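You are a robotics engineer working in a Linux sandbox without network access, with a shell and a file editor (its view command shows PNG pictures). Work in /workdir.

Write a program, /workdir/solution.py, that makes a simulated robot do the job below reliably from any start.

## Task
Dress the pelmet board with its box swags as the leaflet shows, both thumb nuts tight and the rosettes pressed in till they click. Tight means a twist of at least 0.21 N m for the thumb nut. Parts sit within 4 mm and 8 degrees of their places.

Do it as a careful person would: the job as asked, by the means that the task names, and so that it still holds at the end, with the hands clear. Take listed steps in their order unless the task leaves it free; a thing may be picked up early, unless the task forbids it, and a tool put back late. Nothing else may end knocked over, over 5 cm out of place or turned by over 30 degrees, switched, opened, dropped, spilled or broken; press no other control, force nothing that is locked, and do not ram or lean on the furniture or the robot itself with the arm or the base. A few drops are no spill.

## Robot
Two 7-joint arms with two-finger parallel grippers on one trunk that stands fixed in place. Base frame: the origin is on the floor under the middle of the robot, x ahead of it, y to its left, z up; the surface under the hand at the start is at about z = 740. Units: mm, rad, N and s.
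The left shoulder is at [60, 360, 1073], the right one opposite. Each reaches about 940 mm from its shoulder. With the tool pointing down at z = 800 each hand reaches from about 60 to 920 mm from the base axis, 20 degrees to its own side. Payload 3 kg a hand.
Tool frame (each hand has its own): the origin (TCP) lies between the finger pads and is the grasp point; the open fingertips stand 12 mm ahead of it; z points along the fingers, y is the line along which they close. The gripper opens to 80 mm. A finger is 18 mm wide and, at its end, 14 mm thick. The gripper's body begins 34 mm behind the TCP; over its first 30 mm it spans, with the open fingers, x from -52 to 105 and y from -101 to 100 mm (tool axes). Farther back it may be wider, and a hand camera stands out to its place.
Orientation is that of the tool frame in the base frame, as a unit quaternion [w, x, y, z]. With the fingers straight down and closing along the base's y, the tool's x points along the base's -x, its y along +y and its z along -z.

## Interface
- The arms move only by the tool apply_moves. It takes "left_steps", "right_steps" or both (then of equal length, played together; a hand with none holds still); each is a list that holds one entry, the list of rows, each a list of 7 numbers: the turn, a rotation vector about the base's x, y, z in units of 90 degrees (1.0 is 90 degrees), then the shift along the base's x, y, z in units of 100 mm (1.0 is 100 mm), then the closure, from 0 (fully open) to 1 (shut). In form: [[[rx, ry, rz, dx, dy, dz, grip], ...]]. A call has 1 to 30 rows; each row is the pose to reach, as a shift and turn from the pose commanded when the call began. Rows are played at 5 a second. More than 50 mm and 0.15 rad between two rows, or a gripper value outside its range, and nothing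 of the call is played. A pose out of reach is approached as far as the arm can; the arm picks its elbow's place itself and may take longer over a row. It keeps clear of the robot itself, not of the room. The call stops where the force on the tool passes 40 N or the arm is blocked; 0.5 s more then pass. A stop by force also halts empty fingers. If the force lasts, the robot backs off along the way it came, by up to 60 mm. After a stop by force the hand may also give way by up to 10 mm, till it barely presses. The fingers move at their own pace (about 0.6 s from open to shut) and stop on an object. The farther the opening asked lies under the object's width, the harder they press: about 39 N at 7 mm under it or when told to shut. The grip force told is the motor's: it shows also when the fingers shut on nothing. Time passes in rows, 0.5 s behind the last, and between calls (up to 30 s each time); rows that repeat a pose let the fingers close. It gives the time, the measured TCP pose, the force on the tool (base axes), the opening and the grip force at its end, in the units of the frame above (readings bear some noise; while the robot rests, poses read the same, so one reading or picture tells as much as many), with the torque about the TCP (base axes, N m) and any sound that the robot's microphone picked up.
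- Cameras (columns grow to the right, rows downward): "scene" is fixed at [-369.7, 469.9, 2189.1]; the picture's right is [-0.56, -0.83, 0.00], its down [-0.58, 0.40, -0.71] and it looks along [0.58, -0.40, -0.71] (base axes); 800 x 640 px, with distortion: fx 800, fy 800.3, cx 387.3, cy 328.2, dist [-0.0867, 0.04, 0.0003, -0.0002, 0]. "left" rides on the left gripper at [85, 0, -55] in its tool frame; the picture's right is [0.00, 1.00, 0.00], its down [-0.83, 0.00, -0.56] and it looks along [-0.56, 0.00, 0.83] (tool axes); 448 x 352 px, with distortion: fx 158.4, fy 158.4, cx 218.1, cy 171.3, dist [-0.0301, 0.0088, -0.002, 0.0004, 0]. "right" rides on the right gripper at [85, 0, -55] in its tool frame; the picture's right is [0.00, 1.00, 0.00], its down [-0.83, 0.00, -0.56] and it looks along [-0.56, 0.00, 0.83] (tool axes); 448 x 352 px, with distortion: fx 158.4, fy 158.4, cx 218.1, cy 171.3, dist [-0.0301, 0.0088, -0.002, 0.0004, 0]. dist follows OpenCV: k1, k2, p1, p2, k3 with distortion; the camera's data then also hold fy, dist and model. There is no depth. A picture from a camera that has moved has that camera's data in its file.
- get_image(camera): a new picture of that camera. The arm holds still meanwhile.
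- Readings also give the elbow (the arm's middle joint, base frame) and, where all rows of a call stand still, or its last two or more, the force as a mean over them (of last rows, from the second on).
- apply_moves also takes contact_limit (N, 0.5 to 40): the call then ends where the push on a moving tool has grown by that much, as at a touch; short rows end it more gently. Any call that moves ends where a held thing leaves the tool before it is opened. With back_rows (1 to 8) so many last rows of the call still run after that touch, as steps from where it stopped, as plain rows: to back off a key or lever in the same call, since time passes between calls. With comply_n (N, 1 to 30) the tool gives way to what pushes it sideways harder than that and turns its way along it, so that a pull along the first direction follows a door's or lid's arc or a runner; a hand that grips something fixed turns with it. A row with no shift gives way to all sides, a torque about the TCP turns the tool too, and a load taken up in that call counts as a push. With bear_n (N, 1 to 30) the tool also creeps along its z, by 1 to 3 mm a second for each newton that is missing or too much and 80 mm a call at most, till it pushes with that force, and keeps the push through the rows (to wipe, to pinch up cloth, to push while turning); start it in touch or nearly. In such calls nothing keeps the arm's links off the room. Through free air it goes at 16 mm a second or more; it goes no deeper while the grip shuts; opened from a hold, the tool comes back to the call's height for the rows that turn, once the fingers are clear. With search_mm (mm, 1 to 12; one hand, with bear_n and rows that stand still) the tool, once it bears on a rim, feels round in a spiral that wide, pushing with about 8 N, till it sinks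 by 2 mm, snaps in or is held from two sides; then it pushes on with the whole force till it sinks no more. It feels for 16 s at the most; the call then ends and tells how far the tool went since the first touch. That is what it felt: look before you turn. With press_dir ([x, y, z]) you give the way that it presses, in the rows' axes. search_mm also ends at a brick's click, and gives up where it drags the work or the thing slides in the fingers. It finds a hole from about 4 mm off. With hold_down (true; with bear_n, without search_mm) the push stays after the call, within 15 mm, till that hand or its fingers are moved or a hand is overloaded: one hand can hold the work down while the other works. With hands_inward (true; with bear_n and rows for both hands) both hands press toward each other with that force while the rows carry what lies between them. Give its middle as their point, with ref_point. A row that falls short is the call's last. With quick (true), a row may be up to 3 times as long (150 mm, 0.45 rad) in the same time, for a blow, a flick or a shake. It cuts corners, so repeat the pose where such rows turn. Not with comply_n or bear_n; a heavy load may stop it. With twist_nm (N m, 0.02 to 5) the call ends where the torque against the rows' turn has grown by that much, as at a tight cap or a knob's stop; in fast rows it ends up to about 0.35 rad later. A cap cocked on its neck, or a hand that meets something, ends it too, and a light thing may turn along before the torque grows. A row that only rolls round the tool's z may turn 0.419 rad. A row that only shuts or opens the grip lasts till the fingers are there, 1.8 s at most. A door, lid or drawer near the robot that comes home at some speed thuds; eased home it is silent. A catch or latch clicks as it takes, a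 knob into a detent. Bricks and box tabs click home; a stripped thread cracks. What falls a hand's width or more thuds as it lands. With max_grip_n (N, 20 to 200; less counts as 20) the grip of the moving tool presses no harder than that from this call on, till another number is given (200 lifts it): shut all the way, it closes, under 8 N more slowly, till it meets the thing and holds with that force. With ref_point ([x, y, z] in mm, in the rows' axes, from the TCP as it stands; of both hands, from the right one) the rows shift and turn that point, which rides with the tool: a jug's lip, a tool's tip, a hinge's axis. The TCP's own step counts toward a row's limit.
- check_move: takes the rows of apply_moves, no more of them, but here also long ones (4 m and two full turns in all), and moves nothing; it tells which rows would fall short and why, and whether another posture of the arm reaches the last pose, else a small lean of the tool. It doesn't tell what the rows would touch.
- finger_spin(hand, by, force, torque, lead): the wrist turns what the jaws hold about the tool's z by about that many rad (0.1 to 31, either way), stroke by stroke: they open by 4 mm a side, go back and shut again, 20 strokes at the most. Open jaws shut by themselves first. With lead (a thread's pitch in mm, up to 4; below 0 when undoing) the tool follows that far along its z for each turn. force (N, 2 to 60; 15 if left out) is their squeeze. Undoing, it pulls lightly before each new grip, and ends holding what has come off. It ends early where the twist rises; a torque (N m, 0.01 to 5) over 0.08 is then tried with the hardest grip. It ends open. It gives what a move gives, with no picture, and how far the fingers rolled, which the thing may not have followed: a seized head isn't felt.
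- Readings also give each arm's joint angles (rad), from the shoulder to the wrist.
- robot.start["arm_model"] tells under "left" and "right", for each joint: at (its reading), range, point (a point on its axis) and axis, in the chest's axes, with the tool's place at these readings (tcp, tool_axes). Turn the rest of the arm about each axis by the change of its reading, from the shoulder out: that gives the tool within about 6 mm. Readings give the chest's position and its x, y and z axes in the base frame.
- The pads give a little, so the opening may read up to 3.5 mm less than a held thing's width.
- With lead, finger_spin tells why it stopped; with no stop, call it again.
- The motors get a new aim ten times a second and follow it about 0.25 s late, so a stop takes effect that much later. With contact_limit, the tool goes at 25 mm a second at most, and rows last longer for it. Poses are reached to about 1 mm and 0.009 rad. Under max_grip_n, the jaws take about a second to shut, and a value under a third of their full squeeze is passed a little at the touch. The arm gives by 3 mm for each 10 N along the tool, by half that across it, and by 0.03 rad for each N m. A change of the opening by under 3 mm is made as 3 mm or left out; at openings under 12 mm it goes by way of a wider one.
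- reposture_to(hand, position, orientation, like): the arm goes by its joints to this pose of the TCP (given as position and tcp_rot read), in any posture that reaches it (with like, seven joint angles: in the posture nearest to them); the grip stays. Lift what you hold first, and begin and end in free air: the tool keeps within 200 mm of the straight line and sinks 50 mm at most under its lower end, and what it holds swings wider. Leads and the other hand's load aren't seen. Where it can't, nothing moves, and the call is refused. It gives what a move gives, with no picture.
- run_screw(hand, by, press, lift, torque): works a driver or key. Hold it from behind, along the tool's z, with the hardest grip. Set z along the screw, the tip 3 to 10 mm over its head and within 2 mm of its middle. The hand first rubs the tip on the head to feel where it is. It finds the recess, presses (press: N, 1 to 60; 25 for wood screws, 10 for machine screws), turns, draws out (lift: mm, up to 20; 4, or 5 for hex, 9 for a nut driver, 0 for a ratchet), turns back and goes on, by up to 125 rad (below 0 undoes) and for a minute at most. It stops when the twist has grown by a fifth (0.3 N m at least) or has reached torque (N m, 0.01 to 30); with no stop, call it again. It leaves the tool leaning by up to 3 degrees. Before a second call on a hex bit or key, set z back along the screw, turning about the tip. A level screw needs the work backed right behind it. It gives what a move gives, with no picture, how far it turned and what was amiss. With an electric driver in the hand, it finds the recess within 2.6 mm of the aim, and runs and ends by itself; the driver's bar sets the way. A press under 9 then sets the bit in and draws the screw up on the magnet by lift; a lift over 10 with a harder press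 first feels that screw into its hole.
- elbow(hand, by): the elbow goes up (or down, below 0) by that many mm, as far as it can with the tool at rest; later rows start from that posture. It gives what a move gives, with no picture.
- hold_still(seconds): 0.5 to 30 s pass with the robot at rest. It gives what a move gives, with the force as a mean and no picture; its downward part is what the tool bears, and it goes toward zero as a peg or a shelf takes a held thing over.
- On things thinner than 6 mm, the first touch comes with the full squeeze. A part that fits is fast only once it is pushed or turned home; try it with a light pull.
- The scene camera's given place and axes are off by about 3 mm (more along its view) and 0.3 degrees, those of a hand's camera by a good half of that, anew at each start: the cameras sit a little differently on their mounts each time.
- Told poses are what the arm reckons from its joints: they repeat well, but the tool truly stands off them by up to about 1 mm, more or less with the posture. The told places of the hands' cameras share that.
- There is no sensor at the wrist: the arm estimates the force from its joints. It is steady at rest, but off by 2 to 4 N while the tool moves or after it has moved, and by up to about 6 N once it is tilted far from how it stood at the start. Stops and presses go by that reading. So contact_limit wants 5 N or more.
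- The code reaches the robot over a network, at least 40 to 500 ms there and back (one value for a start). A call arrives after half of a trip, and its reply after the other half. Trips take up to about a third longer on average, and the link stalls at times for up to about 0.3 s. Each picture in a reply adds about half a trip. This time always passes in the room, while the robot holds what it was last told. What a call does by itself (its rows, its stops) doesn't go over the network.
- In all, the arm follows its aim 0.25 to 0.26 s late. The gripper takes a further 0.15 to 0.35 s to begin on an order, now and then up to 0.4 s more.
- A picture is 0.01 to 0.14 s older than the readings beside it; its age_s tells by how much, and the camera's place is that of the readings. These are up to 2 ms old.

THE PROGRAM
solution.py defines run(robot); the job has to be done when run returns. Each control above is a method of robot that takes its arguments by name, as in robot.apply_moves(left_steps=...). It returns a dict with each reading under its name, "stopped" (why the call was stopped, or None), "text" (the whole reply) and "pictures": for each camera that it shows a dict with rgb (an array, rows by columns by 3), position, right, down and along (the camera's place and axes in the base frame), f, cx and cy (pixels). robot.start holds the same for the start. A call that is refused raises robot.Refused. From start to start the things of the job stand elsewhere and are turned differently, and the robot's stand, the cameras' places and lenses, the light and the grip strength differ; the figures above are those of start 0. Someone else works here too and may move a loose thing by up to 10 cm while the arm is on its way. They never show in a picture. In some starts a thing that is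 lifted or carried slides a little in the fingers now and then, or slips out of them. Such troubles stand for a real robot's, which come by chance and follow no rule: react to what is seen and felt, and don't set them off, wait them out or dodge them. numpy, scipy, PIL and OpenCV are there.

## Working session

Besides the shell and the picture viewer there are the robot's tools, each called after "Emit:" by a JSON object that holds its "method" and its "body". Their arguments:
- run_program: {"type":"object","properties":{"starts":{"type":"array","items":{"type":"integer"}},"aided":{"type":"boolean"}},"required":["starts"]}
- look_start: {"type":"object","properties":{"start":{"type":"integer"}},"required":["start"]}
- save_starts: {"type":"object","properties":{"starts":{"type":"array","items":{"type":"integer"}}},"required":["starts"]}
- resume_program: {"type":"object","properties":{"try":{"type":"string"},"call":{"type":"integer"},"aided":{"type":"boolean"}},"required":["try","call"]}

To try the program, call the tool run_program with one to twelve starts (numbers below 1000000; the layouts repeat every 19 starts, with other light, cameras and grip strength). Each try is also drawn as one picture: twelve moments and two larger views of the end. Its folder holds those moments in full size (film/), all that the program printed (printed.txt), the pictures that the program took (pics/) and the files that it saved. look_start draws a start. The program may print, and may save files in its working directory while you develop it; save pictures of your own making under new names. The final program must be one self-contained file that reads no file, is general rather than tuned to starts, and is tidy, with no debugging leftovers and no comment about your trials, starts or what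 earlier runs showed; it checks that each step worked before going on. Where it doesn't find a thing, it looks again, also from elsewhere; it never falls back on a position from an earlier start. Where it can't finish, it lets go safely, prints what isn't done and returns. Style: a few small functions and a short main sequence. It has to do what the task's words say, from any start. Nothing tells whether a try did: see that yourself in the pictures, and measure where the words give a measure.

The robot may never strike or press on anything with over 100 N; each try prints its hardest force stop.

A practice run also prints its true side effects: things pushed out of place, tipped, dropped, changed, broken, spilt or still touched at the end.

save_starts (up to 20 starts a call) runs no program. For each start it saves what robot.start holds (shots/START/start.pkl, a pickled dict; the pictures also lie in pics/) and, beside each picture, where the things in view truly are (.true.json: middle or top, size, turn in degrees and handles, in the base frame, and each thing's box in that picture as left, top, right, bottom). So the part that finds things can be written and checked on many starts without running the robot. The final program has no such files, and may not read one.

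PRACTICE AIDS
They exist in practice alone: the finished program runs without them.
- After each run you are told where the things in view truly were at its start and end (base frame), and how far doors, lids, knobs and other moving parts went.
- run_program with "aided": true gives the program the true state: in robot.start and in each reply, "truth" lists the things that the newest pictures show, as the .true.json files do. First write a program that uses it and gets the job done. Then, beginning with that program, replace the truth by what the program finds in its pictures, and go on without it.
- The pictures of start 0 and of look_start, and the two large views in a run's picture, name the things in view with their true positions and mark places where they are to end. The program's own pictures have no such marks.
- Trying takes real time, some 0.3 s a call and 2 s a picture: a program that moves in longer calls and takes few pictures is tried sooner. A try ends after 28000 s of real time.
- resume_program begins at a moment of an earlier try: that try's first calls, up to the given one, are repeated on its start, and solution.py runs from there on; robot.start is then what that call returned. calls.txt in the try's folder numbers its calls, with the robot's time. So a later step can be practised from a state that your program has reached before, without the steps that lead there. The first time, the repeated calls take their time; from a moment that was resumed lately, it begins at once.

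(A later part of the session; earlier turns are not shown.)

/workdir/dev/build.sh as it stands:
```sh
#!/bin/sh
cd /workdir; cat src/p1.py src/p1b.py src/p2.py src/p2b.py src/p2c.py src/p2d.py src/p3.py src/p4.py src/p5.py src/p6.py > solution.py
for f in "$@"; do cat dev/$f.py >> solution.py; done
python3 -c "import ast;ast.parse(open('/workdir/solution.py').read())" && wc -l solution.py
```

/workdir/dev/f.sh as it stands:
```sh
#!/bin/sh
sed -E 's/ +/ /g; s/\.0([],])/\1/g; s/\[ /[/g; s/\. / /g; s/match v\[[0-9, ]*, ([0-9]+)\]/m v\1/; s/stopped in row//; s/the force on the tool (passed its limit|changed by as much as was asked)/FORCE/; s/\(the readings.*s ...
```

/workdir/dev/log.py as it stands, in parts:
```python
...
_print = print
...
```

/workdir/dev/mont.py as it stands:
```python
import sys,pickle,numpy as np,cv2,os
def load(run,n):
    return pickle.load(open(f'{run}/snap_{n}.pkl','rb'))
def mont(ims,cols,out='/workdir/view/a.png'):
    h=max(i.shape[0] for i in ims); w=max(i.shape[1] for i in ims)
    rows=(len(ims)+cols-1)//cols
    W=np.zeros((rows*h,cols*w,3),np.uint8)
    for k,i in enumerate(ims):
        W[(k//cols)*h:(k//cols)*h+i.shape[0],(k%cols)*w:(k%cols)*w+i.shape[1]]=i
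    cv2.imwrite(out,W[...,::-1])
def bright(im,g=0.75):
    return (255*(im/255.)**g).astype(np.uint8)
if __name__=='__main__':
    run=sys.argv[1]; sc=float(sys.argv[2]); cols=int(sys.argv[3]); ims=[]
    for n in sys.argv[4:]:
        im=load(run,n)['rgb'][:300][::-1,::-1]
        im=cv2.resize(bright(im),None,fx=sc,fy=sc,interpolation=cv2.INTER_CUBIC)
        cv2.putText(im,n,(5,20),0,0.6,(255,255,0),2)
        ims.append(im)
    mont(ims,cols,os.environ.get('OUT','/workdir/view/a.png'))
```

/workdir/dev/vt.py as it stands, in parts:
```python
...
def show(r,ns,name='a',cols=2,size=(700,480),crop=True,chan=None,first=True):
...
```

```bash
cd /workdir && grep -n "== set_rosette" -A14 runs/055_start12/log.txt | dev/f.sh 200 | head -40; echo; grep -n "cannot reach" -B14 runs/055_start9/log.txt | dev/f.sh 200 | head -50
```

```text
156:== set_rosette [1] call 283
157- c284 t672 r open/apply_ [26.8 110.51 89.53 0 -0 0.4 ] F [-2.8, -0.2, -2] o 79.8 
158- c287 v55 search [49.8 -403.9 -0.1] [0.9 0.9 1 ] | [50 -475.9 0.2] [0.8 0.8 1 ] | [73.6 -401.8 4.9] [0.5 0.2 0.2]
159- c290 v56 home_in at [49.67 -475.31 -102.14 0 0 0 ] moved [-0.37 0.63 0.21 -0 0 -0.18] [0.75 0.39 1 ]
160- c293 t691 l open/apply_ [-340.02 709.87 258.76 -0.23 -0.12 0.4 ] F [-1.7, -1.1, -2.3] o 80.0 
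161- c295 v57 search [113.4 681.9 38.8] [0.1 0.1 0.6] | [60.7 648.8 -34.4] [0.3 0.2 0 ] | [-156.2 417.9 0.3] [0 0.5 0 ]
162- c304 v60 search [-50.1 -277.9 -20 ] [0.2 0.4 0.4] | [-61.4 -251.6 -40.1] [0.3 0.4 0.3] | [-90.3 -285.4 -40.8] [0.3 0.2 0 ]
163- c304 v60 search [-62.6 -251.3 -39.9] [0.2 0.6 0.4] | [-48.3 -288.1 -24.6] [0.3 0.2 0.4] | [-39.9 -265.2 -16.1] [0.4 0.4 0.1]
164- c304 v60 search [-61.4 -251.1 -40.6] [0.3 0.4 0.4] | [-75.5 -266.3 -40.7] [0.2 0.2 0.3] | [-39.4 -264.5 -15.5] [0.2 0.4 0 ]
165- c304 v60 search [49.5 -476.9 -0.1] [0.9 0.9 1 ] | [49.4 -405.9 -0.5] [0.6 1 1 ] | [27.7 -407.1 -18.9] [0.8 0 0.4]
166- c304 m v60 q 0.02 centre [103 -37 -33.] up [0.31 -0.78 0.55] TRUE [25 -402 -110.] tilt 1 vs 57 11s
167- c314 m v63 q 0.03 centre [103 167 -43.] up [0.16 0.28 -0.95] TRUE [25 -402 -110.] tilt 1 vs 161 13s
168-!! the rosette is not to be found on the bench; 5 more tries
169- c316 v64 search [49.7 -476.7 -0.7] [0.9 0.9 1 ] | [49.5 -404.3 -0.4] [0.8 0.9 1 ] | [19.6 -475.2 -24.6] [0.6 0.2 0.2]
170- c319 v65 home_in at [50 -475.54 -102.08 -0 0 -0.19] moved [0.31 1.2 0.25 -0 0 0.46] [0.78 0.46 1 ]
--
206:== set_rosette [-1] call 383
207- c386 t891 r open/apply_ [-334.5 -409.42 259.09 0.23 -0.11 0.17] F [-1.6, -0.3, 1.3] o 80.0 
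208- c388 v76 search [-36.9 -307.3 -41.9] [0.5 0.5 0.6] | [-147.9 -392.4 1 ] [0 0.4 0.4] | [-147.4 -427.9 -1.4] [0 0.4 0.2]
209- c390 t898 l open/apply_ [-339.92 710.07 258.36 0 -0.11 0.06] F [-1.3, -0.8, 0.2] o 79.7 
210- c392 v77 search [-152.6 361.4 -0.1] [0 0.4 0.4] | [-152.1 339.8 -0.3] [0 0.5 0.3] | [-152.2 411.4 0.6] [0 0.6 0 ]
211- c395 v78 search [-49 -296.9 -40.6] [0.4 0.6 0.5] | [-157.4 -442.5 0.6] [0.1 0.5 0 ] | [-77.9 -260.6 34.5] [0.4 0 0.1]
212- c398 v79 search [-161.1 302.2 0.2] [0.1 0.4 0.5] | [124.1 673 39.3] [0 0.1 0.6] | [-168.8 393.8 -0.2] [0.1 0.5 0 ]
213- c401 v80 search [-34.9 -327.8 -40.4] [0.5 0.4 0.4] | [-143.4 -482.7 0.4] [0 0.7 0 ] | [-143.5 -269.5 -0.7] [0.1 0.5 0 ]
214- c404 v81 search [-148.9 482 -0.3] [0 0.8 0 ] | [-147.9 273.6 0.7] [0 0.5 0 ] | [-148.3 344.2 0.7] [0 0.3 0 ]
215- c406 v82 search [-52.3 277 20.9] [0.2 0.3 0.3] | [-61.3 296.9 20 ] [0.2 0.4 0.2] | [-64.7 251 40.1] [0.3 0.3 0.2]
216- c406 v82 search [-63.6 247.6 39.2] [0.2 0.6 0.5] | [-77.8 265.5 41.4] [0.3 0.4 0.2] | [-49.1 280.8 22.7] [0.4 0 0.5]
217- c406 v82 search [-63.6 248 38.8] [0.3 0.5 0.6] | [-77.5 264.3 40.2] [0.2 0.3 0.6] | [-35.7 247.3 21.9] [0.4 0.6 0 ]
218- c406 v82 search [-162.2 417.6 0.2] [0 0.5 0 ] | [133.3 691.7 30.4] [0 0.3 0.2] | [-156.1 354.2 0.4] [0 0.5 0 ]
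219- c415 v85 search [-43.6 -307.9 -41.1] [0.4 0.4 0.5] | [-152 -420.1 0.1] [0 0.5 0 ] | [117.3 -683.2 -38.4] [0.1 0 0.4]
220- c415 m v85 q 0.55 centre [-40 -268 -164.] up [-0.11 -0.3 -0.95] TRUE [-43 -266 -167.] tilt 134 vs 162 10s

257- c554 t1185 r open/apply_ [-53.03 -203.83 77.04 0.04 -6.08 -0.13] F [-1.8, 0.9, 0.2] o 20.9 
258- c555 t1187 r open/apply_ [-53.03 -203.83 77.04 0.04 -6.08 -0.13] F [-1.8, 0.9, 0.3] o 80.1 
259- TRUTH gold rosette [707 -338 757 43 134.] tool [674.53 -550.65 1074.35]
260- c558 v139 search [49.3 -404.3 0.2] [0.9 0.7 1 ] | [72.7 -404.5 0.3] [0.4 0.3 0.3] | [-148.4 -459 0.1] [0 0.7 0 ]
261- c561 v140 search [-149.3 332.8 0.5] [0 0.6 0 ] | [-149.3 378.7 -0.7] [0 0.5 0 ] | [-149.3 407.9 0.4] [0 0.5 0 ]
262- c564 v141 search [49 -404.3 -0.1] [0.9 0.8 1 ] | [-158.4 -395.9 -0.3] [0 0.5 0.5] | [28.6 -404 -25 ] [0.4 0.2 0.3]
263- c567 v142 search [-159 304.6 0.7] [0 0.5 0.2] | [-159.8 439.3 1 ] [0.1 0.5 0 ] | [-159.2 249.4 0.6] [0.1 0.5 0 ]
264- c570 v143 search [49.6 -403.5 0.3] [0.9 0.9 1 ] | [-23.9 -260.8 -35.7] [0.4 0.5 0.3] | [-143.9 -482.5 -0.5] [0 0.6 0 ]
265- c573 v144 search [-146.1 482.7 -0.5] [0 0.8 0 ] | [-146.4 312 1.1] [0.1 0.5 0 ] | [-146.1 444.2 1.8] [0 0.5 0 ]
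266- c577 v145 home_in at [50.17 -402.88 -101.81 -0 0 -0.06] moved [0.58 0.57 0.53 -0 0 -0.38] [0.82 0.62 0.91]
267- c578 t1237 r open/apply_ [49.52 -404.19 -43.46 -0.07 -6.31 0.33] F [-1.3, -0.9, 1.8] o 30.4 
268- c580 t1242 r sink/apply_ [50.62 -402.56 -90.96 0.04 -6.19 0.33] F [-1.2, 0.5, 1.7] o 30.4 row 9 (right hand): touch 
269- c581 t1244 r open/apply_ [50.91 -402.36 -91.06 0.04 -5.85 0.33] F [-1.6, 0, 1.9] o 7.9 
270- TIGHT c582 _drop_move/carry -5 at [50 -403 -69.]
271:!! the right hand cannot reach; 4 more tries
--
275- TIGHT c594 _drop_move/set_down -6 at [51 -402 -91.]
276- c596 t1276 r open/apply_ [47.51 -402.48 -60.86 0.16 -5.85 -0.02] F [-2.6, -0.3, 0.6] o 80.1 
277- TIGHT c596 _drop_move/rise -6 at [48 -402 -61.]
278- c599 v146 search [48.9 -402.8 0.1] [0.9 0.8 1 ] | [-149 -457.8 1 ] [0 0.8 0.1] | [71.3 -405.6 -5.1] [0.4 0 0.2]
279- c602 v147 search [-149.7 455.7 -1.2] [0 0.5 0.1] | [-149.1 390.1 -1.2] [0 0.5 0 ] | [-149.2 368.5 0.1] [0 0.5 0 ]
280- c605 v148 search [49.4 -402.9 0 ] [0.9 0.8 1 ] | [-163 -396.6 0.9] [0.1 0 0.5] | [-164.6 -443.4 0.4] [0 0.5 0 ]
281- c608 v149 search [-159.6 347.9 0.1] [0.1 0.5 0 ] | [-159.3 405.3 0.4] [0.1 0.5 0 ] | [-159.3 440.1 0.5] [0 0.5 0.1]
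282- c611 v150 search [50.1 -403.1 -0 ] [0.9 0.8 1 ] | [-23 -261.5 -36 ] [0.5 0.4 0.3] | [75 -400.7 4.5] [0.5 0.3 0.3]
283- c614 v151 search [-146.2 308.8 0.9] [0.1 0.5 0 ] | [-145.5 481.3 -0.3] [0 0.6 0 ] | [-145.3 446.6 0.2] [0 0.4 0 ]
284- c618 v152 home_in at [50.24 -402.31 -101.66 0 0 -0.25] moved [0.15 0.82 0.65 0 0 -0.21] [0.85 0.73 0.91]
285- c619 t1325 r open/apply_ [50.72 -404.28 -43.26 0.16 -6.19 -0.48] F [-1.9, 3.2, 1.1] o 29.7 
286- c621 t1330 r sink/apply_ [50.81 -401.96 -91.06 -0.07 -5.96 -0.13] F [-1.9, 0, 1.2] o 29.7 row 9 (right hand): touch 
287- c622 t1332 r open/apply_ [50.91 -401.86 -91.06 -0.07 -5.96 -0.13] F [-1.8, 0.1, 1.1] o 7.9 
288- TIGHT c623 _drop_move/carry -4 at [51 -404 -70.]
289:!! the right hand cannot reach; 3 more tries
--
293- TIGHT c635 _drop_move/set_down -6 at [48 -402 -61.]
294- c637 t1364 r open/apply_ [48.51 -401.98 -61.56 -0.07 -5.96 -0.02] F [-0.1, -1.1, 0.6] o 79.9 
295- TIGHT c637 _drop_move/rise -5 at [49 -402 -62.]
296- c640 v153 search [49.6 -402.8 0.1] [0.9 0.8 1 ] | [73.5 -402.9 0.3] [0.4 0.3 0.3] | [-148.3 -458.3 0.9] [0 0.6 0 ]
297- c643 v154 search [-148.9 335.6 0.1] [0 0.5 0.1] | [-148.7 251.3 1.3] [0 0.5 0 ] | [-149.1 454.7 -0.4] [0 0.5 0 ]
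298- c646 v155 search [50 -404.2 -0.3] [0.9 0.9 1 ] | [29.4 -404.1 -24.6] [0.4 0.1 0.3] | [-162.3 -441.8 -0.4] [0 0 0.5]
299- c649 v156 search [-159.9 404 0.6] [0.1 0.5 0 ] | [-160.6 442.5 0.6] [0 0.5 0 ] | [-160.4 345.2 1.1] [0.1 0.4 0 ]
300- c652 v157 search [50 -403.2 -0.1] [0.9 0.9 1 ] | [-23.3 -261.2 -35.5] [0.4 0.5 0.2] | [-144.3 -414.3 0.3] [0 0.5 0 ]
301- c655 v158 search [-145.6 481.2 0.3] [0 0.8 0 ] | [-145.9 446.2 0.6] [0 0.6 0 ] | [-144.5 337.1 1.6] [0 0.5 0.1]
302- c659 v159 home_in at [50.32 -401.91 -101.76 -0 0 -0.23] moved [0.33 1.32 0.58 -0 0 -0.18] [0.82 0.58 0.91]
303- c660 t1414 r open/apply_ [50.52 -403.68 -42.86 0.04 -6.08 -0.13] F [-0.3, -0.5, 0.7] o 30.6 
304- c662 t1419 r sink/apply_ [50.41 -402.26 -90.96 0.04 -6.08 -0.13] F [-0.2, -1.3, 0.6] o 30.6 row 9 (right hand): touch 
305- c663 t1421 r open/apply_ [50.51 -402.16 -90.96 0.04 -6.08 -0.13] F [0.1, -1.2, 0.5] o 7.9 
306- TIGHT c664 _drop_move/carry -3 at [51 -403 -70.]
307:!! the right hand cannot reach; 2 more tries
--
311- TIGHT c676 _drop_move/set_down -5 at [51 -402 -91.]
312- c678 t1453 r open/apply_ [48.21 -402.28 -61.46 0.04 -5.73 -0.13] F [-1.8, -0.7, 0.9] o 79.9 
```

```bash
cd /workdir; cat dev/vt.py; cat dev/t12.py
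```

```text
import sys,pickle,glob,numpy as np,cv2
np.set_printoptions(suppress=True,precision=2,linewidth=170)
sys.path.insert(0,'/workdir/dev')
from mont import mont,load,bright
src=''.join(open(f'/workdir/src/{n}.py').read() for n in ('p1','p1b','p2','p2b','p2c','p2d') if glob.glob(f'/workdir/src/{n}.py'))
exec(src)
def tcp(state,h):
    T=pose(*state[h+'_position']); q=state[h+'_tcp_rot']; T[:3,:3]=Rotation.from_quat([*q[1:],q[0]]).as_matrix(); return T
def six(T): return np.r_[T[:3,3],Rotation.from_matrix(T[:3,:3]).as_rotvec(degrees=True)]
def overlay(view,items,sc=3,crop=True,pad=25,lab='',chan=None,size=None):
    im=(np.clip(view.rgb/1.7,0,1)**0.8*255).astype(np.uint8)
    if chan is not None:
        c=view.rgb@np.array(COLOURS[chan]); im=np.repeat(np.clip(128+c*200,0,255).astype(np.uint8)[...,None],3,2)
    pts=[]
    for shape,T in items:
        for o in shape:
            p,n,off,c=edges(view,o,T,2.5); px=view.project(carry(T,p)); pts.append(np.c_[px,(c>0.03)&(abs(off)<1)])
    pts=np.vstack(pts) if pts else np.zeros((0,3))
    x0,y0,x1,y1=0,0,448,300
    if crop and len(pts):
        x0,y0=np.maximum(pts[:,:2].min(0)-pad,0).astype(int); x1,y1=np.minimum(pts[:,:2].max(0)+pad,(448,300)).astype(int)
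    if size: sc=min(size[0]/(x1-x0),size[1]/(y1-y0))
    im=cv2.resize(im[y0:y1,x0:x1],None,fx=sc,fy=sc,interpolation=cv2.INTER_CUBIC)
    for u,v,ok in pts:
        cv2.circle(im,(int(round(((u-x0+.5)*sc-.5)*16)),int(round(((v-y0+.5)*sc-.5)*16))),18,(0,255,0) if ok else (0,160,255),-1,cv2.LINE_AA,4)
    im=im[::-1,::-1].copy(); cv2.putText(im,lab,(4,14),0,0.45,(255,255,0),1)
    return im
def start(n): return pickle.load(open(f'/workdir/shots/{n}/start.pkl','rb'))

def rundir(r):
    g=glob.glob(f'/workdir/runs/{r}') or glob.glob(f'/workdir/runs/{r}_*'); return g[0]
def vload(r,n):
    d=pickle.load(open(f'{rundir(r)}/v{n:03d}.pkl','rb')); v=View(d['pic'],-d['tool'][:3,:3]@d['err'],[carry(d['tool'],f) for f in fingers(d['opening'])]); v.tool=d['tool']; v.d=d; v.n=n; return v
def fits_of(r): return [(n,who,[Outline(*o) for o in sh],g,sl,p) for n,who,sh,g,sl,p in pickle.load(open(f'{rundir(r)}/fits.pkl','rb'))]
def grid(ims,cols,name):
    h=max(i.shape[0] for i in ims); w=max(i.shape[1] for i in ims); rows=(len(ims)+cols-1)//cols
    out=np.zeros((rows*h,cols*w,3),np.uint8)
    for k,i in enumerate(ims): out[k//cols*h:k//cols*h+i.shape[0],k%cols*w:k%cols*w+i.shape[1]]=i
    cv2.imwrite(f'/workdir/view/{name}.png',out[...,::-1])
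def show(r,ns,name='a',cols=2,size=(700,480),crop=True,chan=None,first=True):
    F=fits_of(r); ims=[]
    for n in ns:
        v=vload(r,n); items=[];seen=set()
        for m,who,sh,g,sl,p in F:
            if m==n and not (first and who in seen): items.append((sh,p)); seen.add(who)
        ims.append(overlay(v,items,crop=crop and bool(items),lab=f'{r} v{n}',size=size,chan=chan))
    grid(ims,cols,name)
from pt import *
START=plans_of('047_start1')[0][0].arms[0].robot.start
b=Bench(FakeRobot(START)); B=b.board=pose(736.9,-150.3,924.6)
R=racked(B); H=hung(B); b.racks=[carry(P,s) for k,P in R.values() for s in k.rack]+[carry(B@pose(46.5,y,-102.3),s) for y in (-404,-476) for s in ROSETTE.rack]
b.placed=list(H.values())+[(STRIP,B@pose(STUD_X,0,STRIP_SEAT))]+[(NUT,B@pose(STUD_X,s*110,37.3)) for s in SIDES]
def check(name,kind,tool,route):
    out=[]
    for a,c in zip(route,route[1:]):
        Ts=np.array([pose(*(c-a)[:3,3]*s)@a for s in np.linspace(0,1,30)])
        out.append('%.0f/%.0f'%(clearance(PALM,Ts@tool,b.obstacles()).min(),clearance(kind.body,Ts,b.obstacles()).min()))
    print(name,out)
for side,y in ((1,-404),(1,-476),(-1,-404),(-1,-476)):
  for lean in (0,-6):
    part=B@pose(46.5,y,-102.3); seat=B@pose(STUD_X+SOCKET_X,side*SOCKET_Y,STRIP_SEAT+4); before=seat@pose(-10,-30*side,40)
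    check(f'ros {side} {y} {lean}',ROSETTE,pose(1.8,0,-2.8,pitch=lean)@pose(z=12)@DOWN,[raised(part,22),raised(part,80),at_height(part@pose(-70),before[2,3]),before@pose(-90),before])
g=Grip(b.arms[0],inv(inv(NUT_GRIP)@pose(z=-15,pitch=180,yaw=90)),29); t=Grip(b.arms[1],NUT_GRIP,29)
for G,T in ((g,t),(g._replace(arm=b.arms[1]),t._replace(arm=b.arms[0]))):
    m=meeting(G,T); print(None if m is None else [(m@x.tool)[:3].round(1).tolist() for x in (G,T)], clearance(hand(29),T.tool[None],[carry(G.tool,s) for s in fingers(29)+PALM]))
print(len(any_grips(ROSETTE)[0]),np.unique(any_grips(ROSETTE)[1]))
```

```bash
cd /workdir && grep -n "== set_rosette" runs/055_start9/log.txt; sed -n 235,276p runs/055_start9/log.txt | dev/f.sh 170; sed -n 580,596p runs/055_start9/calls.txt | cut -c1-200
```

```text
247:== set_rosette [1] call 538
348:== set_rosette [-1] call 759
 c511 v127 search [-123.5 134 -0 ] [0.1 0.4] | [-139.2 -410.1 0 ] [0.1 0.3] | [-81.1 -158.8 0 ] [0.1 0.2]
 c514 v128 search [-23.8 -244.6 -0 ] [0.2 0.4] | [-25 244.3 -0 ] [0.2 0.4] | [-79.5 136.3 -0 ] [0 0.4]
 drift [-0.79 0.45 1.23 0.04 0.11 0.01]
 c517 v129 search [91.5 453.7 -0 ] [0.2 0.5] | [106 283.5 0 ] [0.4 0.1] | [-140.3 344.1 -0 ] [0.4 0.1]
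 c520 v130 search [33.6 -500.7 0 ] [0.5 0.1] | [88.6 -499.1 -0 ] [0.5 0 ] | [87.6 -399.9 0 ] [0.5 0 ]
 c523 v131 search [142.7 261.1 0 ] [0.1 0.6] | [-137.9 425.3 -0 ] [0.6 0 ] | [-116.6 450.8 -0 ] [0.2 0 ]
 c526 v132 search [102.6 -513.9 0 ] [0.7 0 ] | [42.9 -408.2 -0 ] [0.6 0 ] | [41.4 -487.9 -0 ] [0.4 0.2]
 c529 v133 search [-148.2 300.6 -0 ] [0.6 0 ] | [93.3 365.2 0 ] [0.2 0.2] | [-142.8 343.7 -0 ] [0.4 0 ]
 c532 v134 search [84.1 -372.9 -0 ] [0.5 0 ] | [84.5 -470.5 0 ] [0.5 0 ] | [22.8 -395.7 -0 ] [0.3 0.1]
 c535 v135 search [28.4 -112.4 -0.1] [1 1.] | [-17.6 -30.1 0 ] [0.2 0.3] | [-17.7 41.6 -0 ] [0.1 0.3]
 c538 v136 search [28.4 -109.5 0 ] [0.9 1 ] | [-17.5 30.5 -0 ] [0.2 0.2] | [-16.6 -202.8 -0 ] [0.2 0.2]
!! no thumb nut is to be seen; 0 more tries
== set_rosette [1] call 538
 c540 v137 search [49.3 -476.4 -0 ] [0.9 0.8 1 ] | [49.1 -403.9 0.3] [0.9 0.6 1 ] | [71.6 -476.4 -0.4] [0.5 0.2 0.5]
 c543 v138 home_in at [50.54 -474.88 -101.8 -0 0 -0.03] moved [1.27 1.53 0.57 -0 0 0.01] [0.82 0.58 0.91]
 c544 t1165 r open/apply_ [50.19 -476.48 -43 0.27 -6.07 -0.02] F [-0.6, 0, 0.7] o 30.6 
 c546 t1170 r sink/apply_ [50.58 -475.06 -91 -0.19 -5.96 -0.02] F [-0.9, -0.4, 1.1] o 30.6 row 10 (right hand): touch 
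 c547 t1172 r open/apply_ [50.58 -475.16 -91 -0.19 -6.08 -0.02] F [-0.6, -0.5, 0.7] o 7.9 
 c551 t1180 r carry/apply_ [-53.03 -203.83 76.94 -0.3 -5.96 -0.13] F [-0.6, 0.1, 0.5] o 26.0 thud 
 DROP rosette near [-53 -204 66.] call 552
 c553 t1183 r open/apply_ [-53.03 -203.83 77.04 0.04 -6.08 -0.13] F [-1.8, 1, 0.2] o 0.0 
!! the held thing left the tool; 5 more tries
 c554 t1185 r open/apply_ [-53.03 -203.83 77.04 0.04 -6.08 -0.13] F [-1.8, 0.9, 0.2] o 20.9 
 c555 t1187 r open/apply_ [-53.03 -203.83 77.04 0.04 -6.08 -0.13] F [-1.8, 0.9, 0.3] o 80.1 
 TRUTH gold rosette [707 -338 757 43 134.] tool [674.53 -550.65 1074.35]
 c558 v139 search [49.3 -404.3 0.2] [0.9 0.7 1 ] | [72.7 -404.5 0.3] [0.4 0.3 0.3] | [-148.4 -459 0.1] [0 0.7 0 ]
 c561 v140 search [-149.3 332.8 0.5] [0 0.6 0 ] | [-149.3 378.7 -0.7] [0 0.5 0 ] | [-149.3 407.9 0.4] [0 0.5 0 ]
 c564 v141 search [49 -404.3 -0.1] [0.9 0.8 1 ] | [-158.4 -395.9 -0.3] [0 0.5 0.5] | [28.6 -404 -25 ] [0.4 0.2 0.3]
 c567 v142 search [-159 304.6 0.7] [0 0.5 0.2] | [-159.8 439.3 1 ] [0.1 0.5 0 ] | [-159.2 249.4 0.6] [0.1 0.5 0 ]
 c570 v143 search [49.6 -403.5 0.3] [0.9 0.9 1 ] | [-23.9 -260.8 -35.7] [0.4 0.5 0.3] | [-143.9 -482.5 -0.5] [0 0.6 0 ]
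 c573 v144 search [-146.1 482.7 -0.5] [0 0.8 0 ] | [-146.4 312 1.1] [0.1 0.5 0 ] | [-146.1 444.2 1.8] [0 0.5 0 ]
 c577 v145 home_in at [50.17 -402.88 -101.81 -0 0 -0.06] moved [0.58 0.57 0.53 -0 0 -0.38] [0.82 0.62 0.91]
 c578 t1237 r open/apply_ [49.52 -404.19 -43.46 -0.07 -6.31 0.33] F [-1.3, -0.9, 1.8] o 30.4 
 c580 t1242 r sink/apply_ [50.62 -402.56 -90.96 0.04 -6.19 0.33] F [-1.2, 0.5, 1.7] o 30.4 row 9 (right hand): touch 
 c581 t1244 r open/apply_ [50.91 -402.36 -91.06 0.04 -5.85 0.33] F [-1.6, 0, 1.9] o 7.9 
 TIGHT c582 _drop_move/carry -5 at [50 -403 -69.]
!! the right hand cannot reach; 4 more tries
 TIGHT c590 _drop_move/put_back -5 at [50 -403 -69.]
 c593 t1271 r sink/apply_ [50.61 -402.06 -90.96 0.16 -5.85 -0.02] F [-1.1, -1.7, 2.9] o 7.9 row 20 (right hand): touch 
 c594 t1273 r open/apply_ [50.61 -402.06 -90.96 0.16 -5.85 -0.02] F [-1.1, -1.8, 2.5] o 20.9 
 TIGHT c594 _drop_move/set_down -6 at [51 -402 -91.]
 c596 t1276 r open/apply_ [47.51 -402.48 -60.86 0.16 -5.85 -0.02] F [-2.6, -0.3, 0.6] o 80.1 
580 1242.3 s apply_moves
581 1243.9 s apply_moves
582 1245.8 s apply_moves
583 1247.0 s apply_moves
584 1248.7 s apply_moves
585 1253.1 s apply_moves
586 1254.4 s apply_moves
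587 1255.2 s apply_moves
588 1256.5 s apply_moves
589 1262.3 s apply_moves
590 1264.2 s apply_moves
591 1265.6 s apply_moves
592 1266.7 s apply_moves
593 1271.3 s apply_moves
594 1272.8 s apply_moves
595 1274.3 s apply_moves
596 1275.9 s apply_moves
```

```bash
cd /workdir/dev && python3 -c "
from vt import *
show('055_start12',[56,65],name='a',cols=2,size=(600,480))
"
```

```text
(no output)
```

View /workdir/view/a.png

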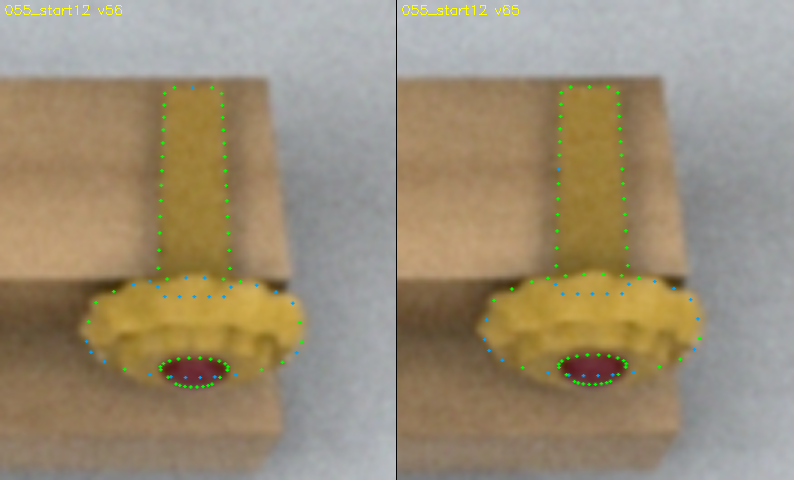

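```bash
cd /workdir && cat > dev/x27.py <<'EOF'

def run(robot):
    s = robot.start
    _print({k: s[k] for k in s if k.startswith('right_')}, s['text'][:600])
EOF
dev/build.sh log x27; grep -n "q c" runs/055_start9/log.txt | head
```

```text
1501 solution.py
```

Emit:
{"method": "resume_program", "body": {"try": "055_start9", "call": 586}}

```text
start 9: the program ran to its end; ended at 1254 s after 0 calls; force stops 0; side effects: pm nut0 on the floor; pm rosette0 is still touched; picture: runs/056_start9/film.png
truly, at the start (base frame, mm): sample swag middle [587.0, 235.0, 815.0], turned -90.0 degrees; sample swag middle [587.0, -535.0, 815.0], turned -90.0 degrees; pleated tail middle [733.0, 160.0, 832.0], turned -90.0 degrees; pleated tail middle [733.0, -460.0, 832.0], turned -90.0 degrees; fabric bell middle [732.0, 260.0, 858.0], turned -90.0 degrees; cover strip middle [685.0, -147.0, 756.0], turned -89.0 degrees; thumb nut middle [598.0, -89.0, 747.0], turned -63.0 degrees; gold rosette middle [761.0, -554.0, 814.0], turned -90.0 degrees; thumb nut middle [617.0, -241.0, 747.0], turned -79.0 degrees; gold rosette middle [761.0, -626.0, 814.0], turned -90.0 degrees
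truly, at the end (base frame, mm): sample swag middle [726.0, -35.0, 870.0], turned -90.0 degrees; sample swag middle [726.0, -264.0, 870.0], turned -90.0 degrees; pleated tail middle [723.0, 53.0, 851.0], turned -92.0 degrees; pleated tail middle [723.0, -352.0, 852.0], turned -89.0 degrees; fabric bell middle [722.0, -151.0, 877.0], turned -90.0 degrees; cover strip middle [751.0, -149.0, 943.0], turned -90.0 degrees; thumb nut middle [-1573.0, -1982.0, 7.0], turned -60.0 degrees; gold rosette middle [650.0, 21.0, 983.0], turned -90.0 degrees; thumb nut middle [764.0, -260.0, 956.0], turned -51.0 degrees; gold rosette middle [707.0, -338.0, 757.0], turned 43.0 degrees; pelmet leaflet middle [1069.0, -150.0, 973.0], turned -90.0 degrees
{'right_position': [674.9, 20.9, 1001.5], 'right_tcp_rot': [0.053, 0.004, 0.999, 0.002], 'right_force': [-1.3, 0.3, 0.4], 'right_ft_torque': [0.03, -0.12, -0.08], 'right_opening': 7.9, 'right_grip_force': 33.1, 'right_joint angles': [2.854, -1.3, -1.557, 1.395, -1.4, 1.581, 1.121], 'right_elbow': [375.1, -367.1, 1158.0]} clock: 1254.4
left_position: [399.9, 559.8, 1182.4]
left_tcp_rot: [0.0, 0.001, 1.0, -0.001]
left_force: [-1.4, -0.3, -0.4]
left_ft_torque: [0.07, -0.21, -0.06]
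left_opening: 80.1
left_grip_force: 0.1
left_joint angles: [-0.422, -0.524, -0.089, 2.3, -0.044, 1.365, -0.49]
left_elbow: [-21.9, 331.1, 1388.0]
right_position: [674.9, 20.9, 1001.5]
right_tcp_rot: [0.053, 0.004, 0.999, 0.002]
right_force: [-1.3, 0.3, 0.4]
right_ft_torque: [0.03, -0.12, -0.08]
right_opening: 7.9
right_grip_force: 33.1
right_joint angles: [2.854, -1.3, -1.557, 1.395, -1.4, 1.581, 1.121]
right_elbow: [375.1, -367.1, 1158
```

```bash
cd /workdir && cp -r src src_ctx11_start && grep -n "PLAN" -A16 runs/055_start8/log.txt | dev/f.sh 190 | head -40
```

```text
218: PLAN [('r', [-54, -0, -3], [0.7, 0, -0.7], 40), ('l', [-1, 0, -2], [0, 0, 1], 14), ('r', [-27, 0, 1], [0, 0, -1], 12)] down [0.46 0.05 -0.89] out [-34 -1 28.] 1s
219- c407 m v84 RE centre [-55 -178 -172.] up [-0.31 0.05 0.95] TRUE [-58 -179 -171.] tilt 24 vs 18 moved [-1 2 -0 0 0 0.]
220- c408 t1064 r open/apply_ [-103.43 -183.77 -119.2 3.51 -27.06 0.31] F [0.6, 2.3, 1.6] o 57.7 
221- c410 t1069 r open/apply_ [-83.53 -179.54 -156.9 3.28 -26.95 0.2 ] F [1.1, 2.9, 3.9] o 27.8 
222- TRUTH gold rosette [610 7 1185 -165 106.] tool [602.35 -9.84 1207.82]
223- c421 m v87 RE centre [-126 158 258.] up [-0.87 0.34 -0.36] TRUE [-127 158 261.] tilt 106 vs 111 moved [0 0 0 0 -0 0.]
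224- c421 v87 hand_over at [-116.98 158.87 237.65 91.02 70.71 -38.24] moved [-1.37 1.21 -0.16 -0.18 0.54 1.16] [0.68 0.5 0 ]
225- c422 t1104 l open/apply_ [-124.08 201.53 253.82 -39.54 -67.08 -89.22] F [1.1, 2.2, -2.9] o 32.0 
226- c424 t1109 l open/apply_ [-118 160.44 238.28 -38.85 -67.21 -89.21] F [1.2, 0.5, -1.9] o 8.0 
227- c425 t1110 r open/apply_ [-135.41 141.11 283.67 63.65 37.3 -66.61] F [-1.5, 2.1, 1.7] o 49.4 
228- c426 t1112 r open/apply_ [-135.41 141.11 283.67 63.65 37.3 -66.61] F [-1.5, 2.1, 1.7] o 79.4 
229- TRUTH gold rosette [617 9 1194 -160 100.] tool [600.88 2.21 1175.59]
230- c438 m v90 RE centre [-120 159 268.] up [-0.71 -0.7 -0.03] TRUE [-120 160 270.] tilt 100 vs 92 moved [-1 -0 -1 -0 2 0.]
231- c438 v90 hand_over at [-135 151.9 251.71 46.17 102.94 -98.36] moved [-0.57 0.95 -0.02 -0.68 1.43 1.14] [0.71 0.55 1 ]
232- c439 t1134 r open/apply_ [-117.82 104.02 270.94 42.08 101.13 -100.91] F [-2.5, 1.7, 2] o 30.4 
233- c441 t1138 r open/apply_ [-116.3 149.11 271.07 45.78 103.15 -98.28] F [-1.8, 1.4, 2.9] o 8.0 
234- c442 t1140 l open/apply_ [-136.1 152.74 252.08 -84.99 -35.33 -34.87] F [0.9, 0.9, -3.6] o 23.2 
```

```bash
cd /workdir && sed -n 235,262p runs/055_start8/log.txt | dev/f.sh 190; cd dev && python3 -c "
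from vt import *
show('055_start8',[90,91,92],name='a',cols=3,size=(500,480))
"
```

```text
 c443 t1141 l open/apply_ [-136.1 152.74 252.18 -84.99 -35.33 -34.87] F [0.9, 0.9, -3.6] o 79.7 
 TRUTH gold rosette [708 -323 982 -91 13.] tool [702.96 -322.2 991.59]
 c451 v91 measure at moved [-0.16 -0.47 0.3 0.08 -1.93 -0.69] [0.29 0.67 0.86]
 c451 v91 measure at moved [0.81 -0.21 1.03 0.08 -1.76 -0.59] [0.44 0.18 0.7 ]
 c451 v91 measure at moved [-3.39 -0.33 -0.03 0.03 -0.77 -0.45] [0.35 0.44 0.41]
 c451 v91 measure at moved [-2.14 -0.34 -0.77 0.1 2.19 -0.89] [0.41 0.38 0.95]
 c451 v91 measure at moved [-1.08 0.11 -0.26 0.01 0.27 -0.15] [0.43 0.21 0.15]
 c451 v91 measure at moved [-0.58 -0.16 0.1 0.03 -0.18 -0.15] [0.13 0.15 0.09]
 c451 v91 measure at moved [0.1 -0.5 -0.37 0.08 1.86 -0.64] [0.33 0.7 0.77]
 c451 v91 measure at moved [0.7 0.11 0.35 -0.01 0.24 -0.04] [0.45 0.24 0.23]
 c451 v91 measure at moved [1.17 -0.13 0.56 0.05 0.99 -0.27] [0.17 0.22 0.18]
 c451 v91 measure at moved [-0.3 -0.48 -0.41 0.12 1.68 -0.49] [0.2 0.3 0.64]
 c451 v91 measure at moved [-0.45 0.36 0.41 -0.04 -2.56 0.56] [0.19 0.71 0.32]
!! the rosette is no longer as it was gripped; 5 more tries
 c458 t1181 r move/apply_ [-100.76 -509.23 -45.97 -17.84 -28.25 -63.32] F [1.2, 2.1, -0.1] o 8.3 row 3 (right hand): touch 
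 c459 t1183 r open/apply_ [-100.56 -508.83 -45.47 -17.96 -28.49 -63.2 ] F [1.8, 1.1, 2.4] o 21.4 thud 
 c460 t1184 r open/apply_ [-100.26 -508.53 -45.47 -17.96 -28.62 -63.09] F [1.1, 1.5, -0.3] o 80.0 
 TIGHT c460 _drop_move/rise -23 at [-100 -509 -45.]
 TRUTH gold rosette [628 -635 771 164 90.] tool [677.02 -550.5 1073.63]
 c463 v92 search [-83.8 -498.8 -34.8] [0.2 0.2 0.5] | [-74 -479.3 -4.3] [0.1 0.4 0.4] | [-148.6 -459.4 1.5] [0 0.5 0 ]
 c466 v93 search [-149.3 458.7 -1.5] [0 0.6 0.1] | [-149 251.9 -0.1] [0 0.5 0.1] | [-148.5 337.5 -0 ] [0 0.4 0 ]
 c469 v94 search [-95.6 -484.8 -34.7] [0.2 0.1 0.5] | [-92.3 -434.1 40.8] [0.1 0.2 0.2] | [-159.6 -405.7 -0 ] [0.1 0.5 0 ]
 c472 v95 search [148.6 693.8 40.4] [0 0.2 0.4] | [-158.9 442.3 0.9] [0.1 0.5 0 ] | [-158.8 301 -0.5] [0 0.4 0 ]
 c475 v96 search [-144.5 -423 -0.9] [0 0.5 0 ] | [-144.3 -363.6 -0.7] [0 0.5 0 ] | [-144.4 -305.9 -1.4] [0 0.4 0 ]
 c478 v97 search [-144.3 483.3 -0.2] [0 0.8 0 ] | [-144 407.5 0.7] [0 0.5 0 ] | [-143.8 450.3 0.1] [0 0.5 0 ]
 c480 v98 search [-49.8 277.3 21.5] [0.2 0.2 0.4] | [-63.2 253.5 39.8] [0.2 0.3 0.3] | [-92.4 283.9 39.8] [0 0 0.6]
 c480 v98 search [-60.7 249.7 39.7] [0.2 0.2 0.6] | [-76.5 266.9 39.9] [0.2 0.4 0.2] | [-40 263.9 19.2] [0.4 0 0.4]
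 c480 v98 search [-60.7 249.5 39.9] [0.4 0.2 0.6] | [-75.8 266.2 39.4] [0.3 0.3 0.4] | [-30 249.1 26.5] [0.3 0.1 0.2]
```

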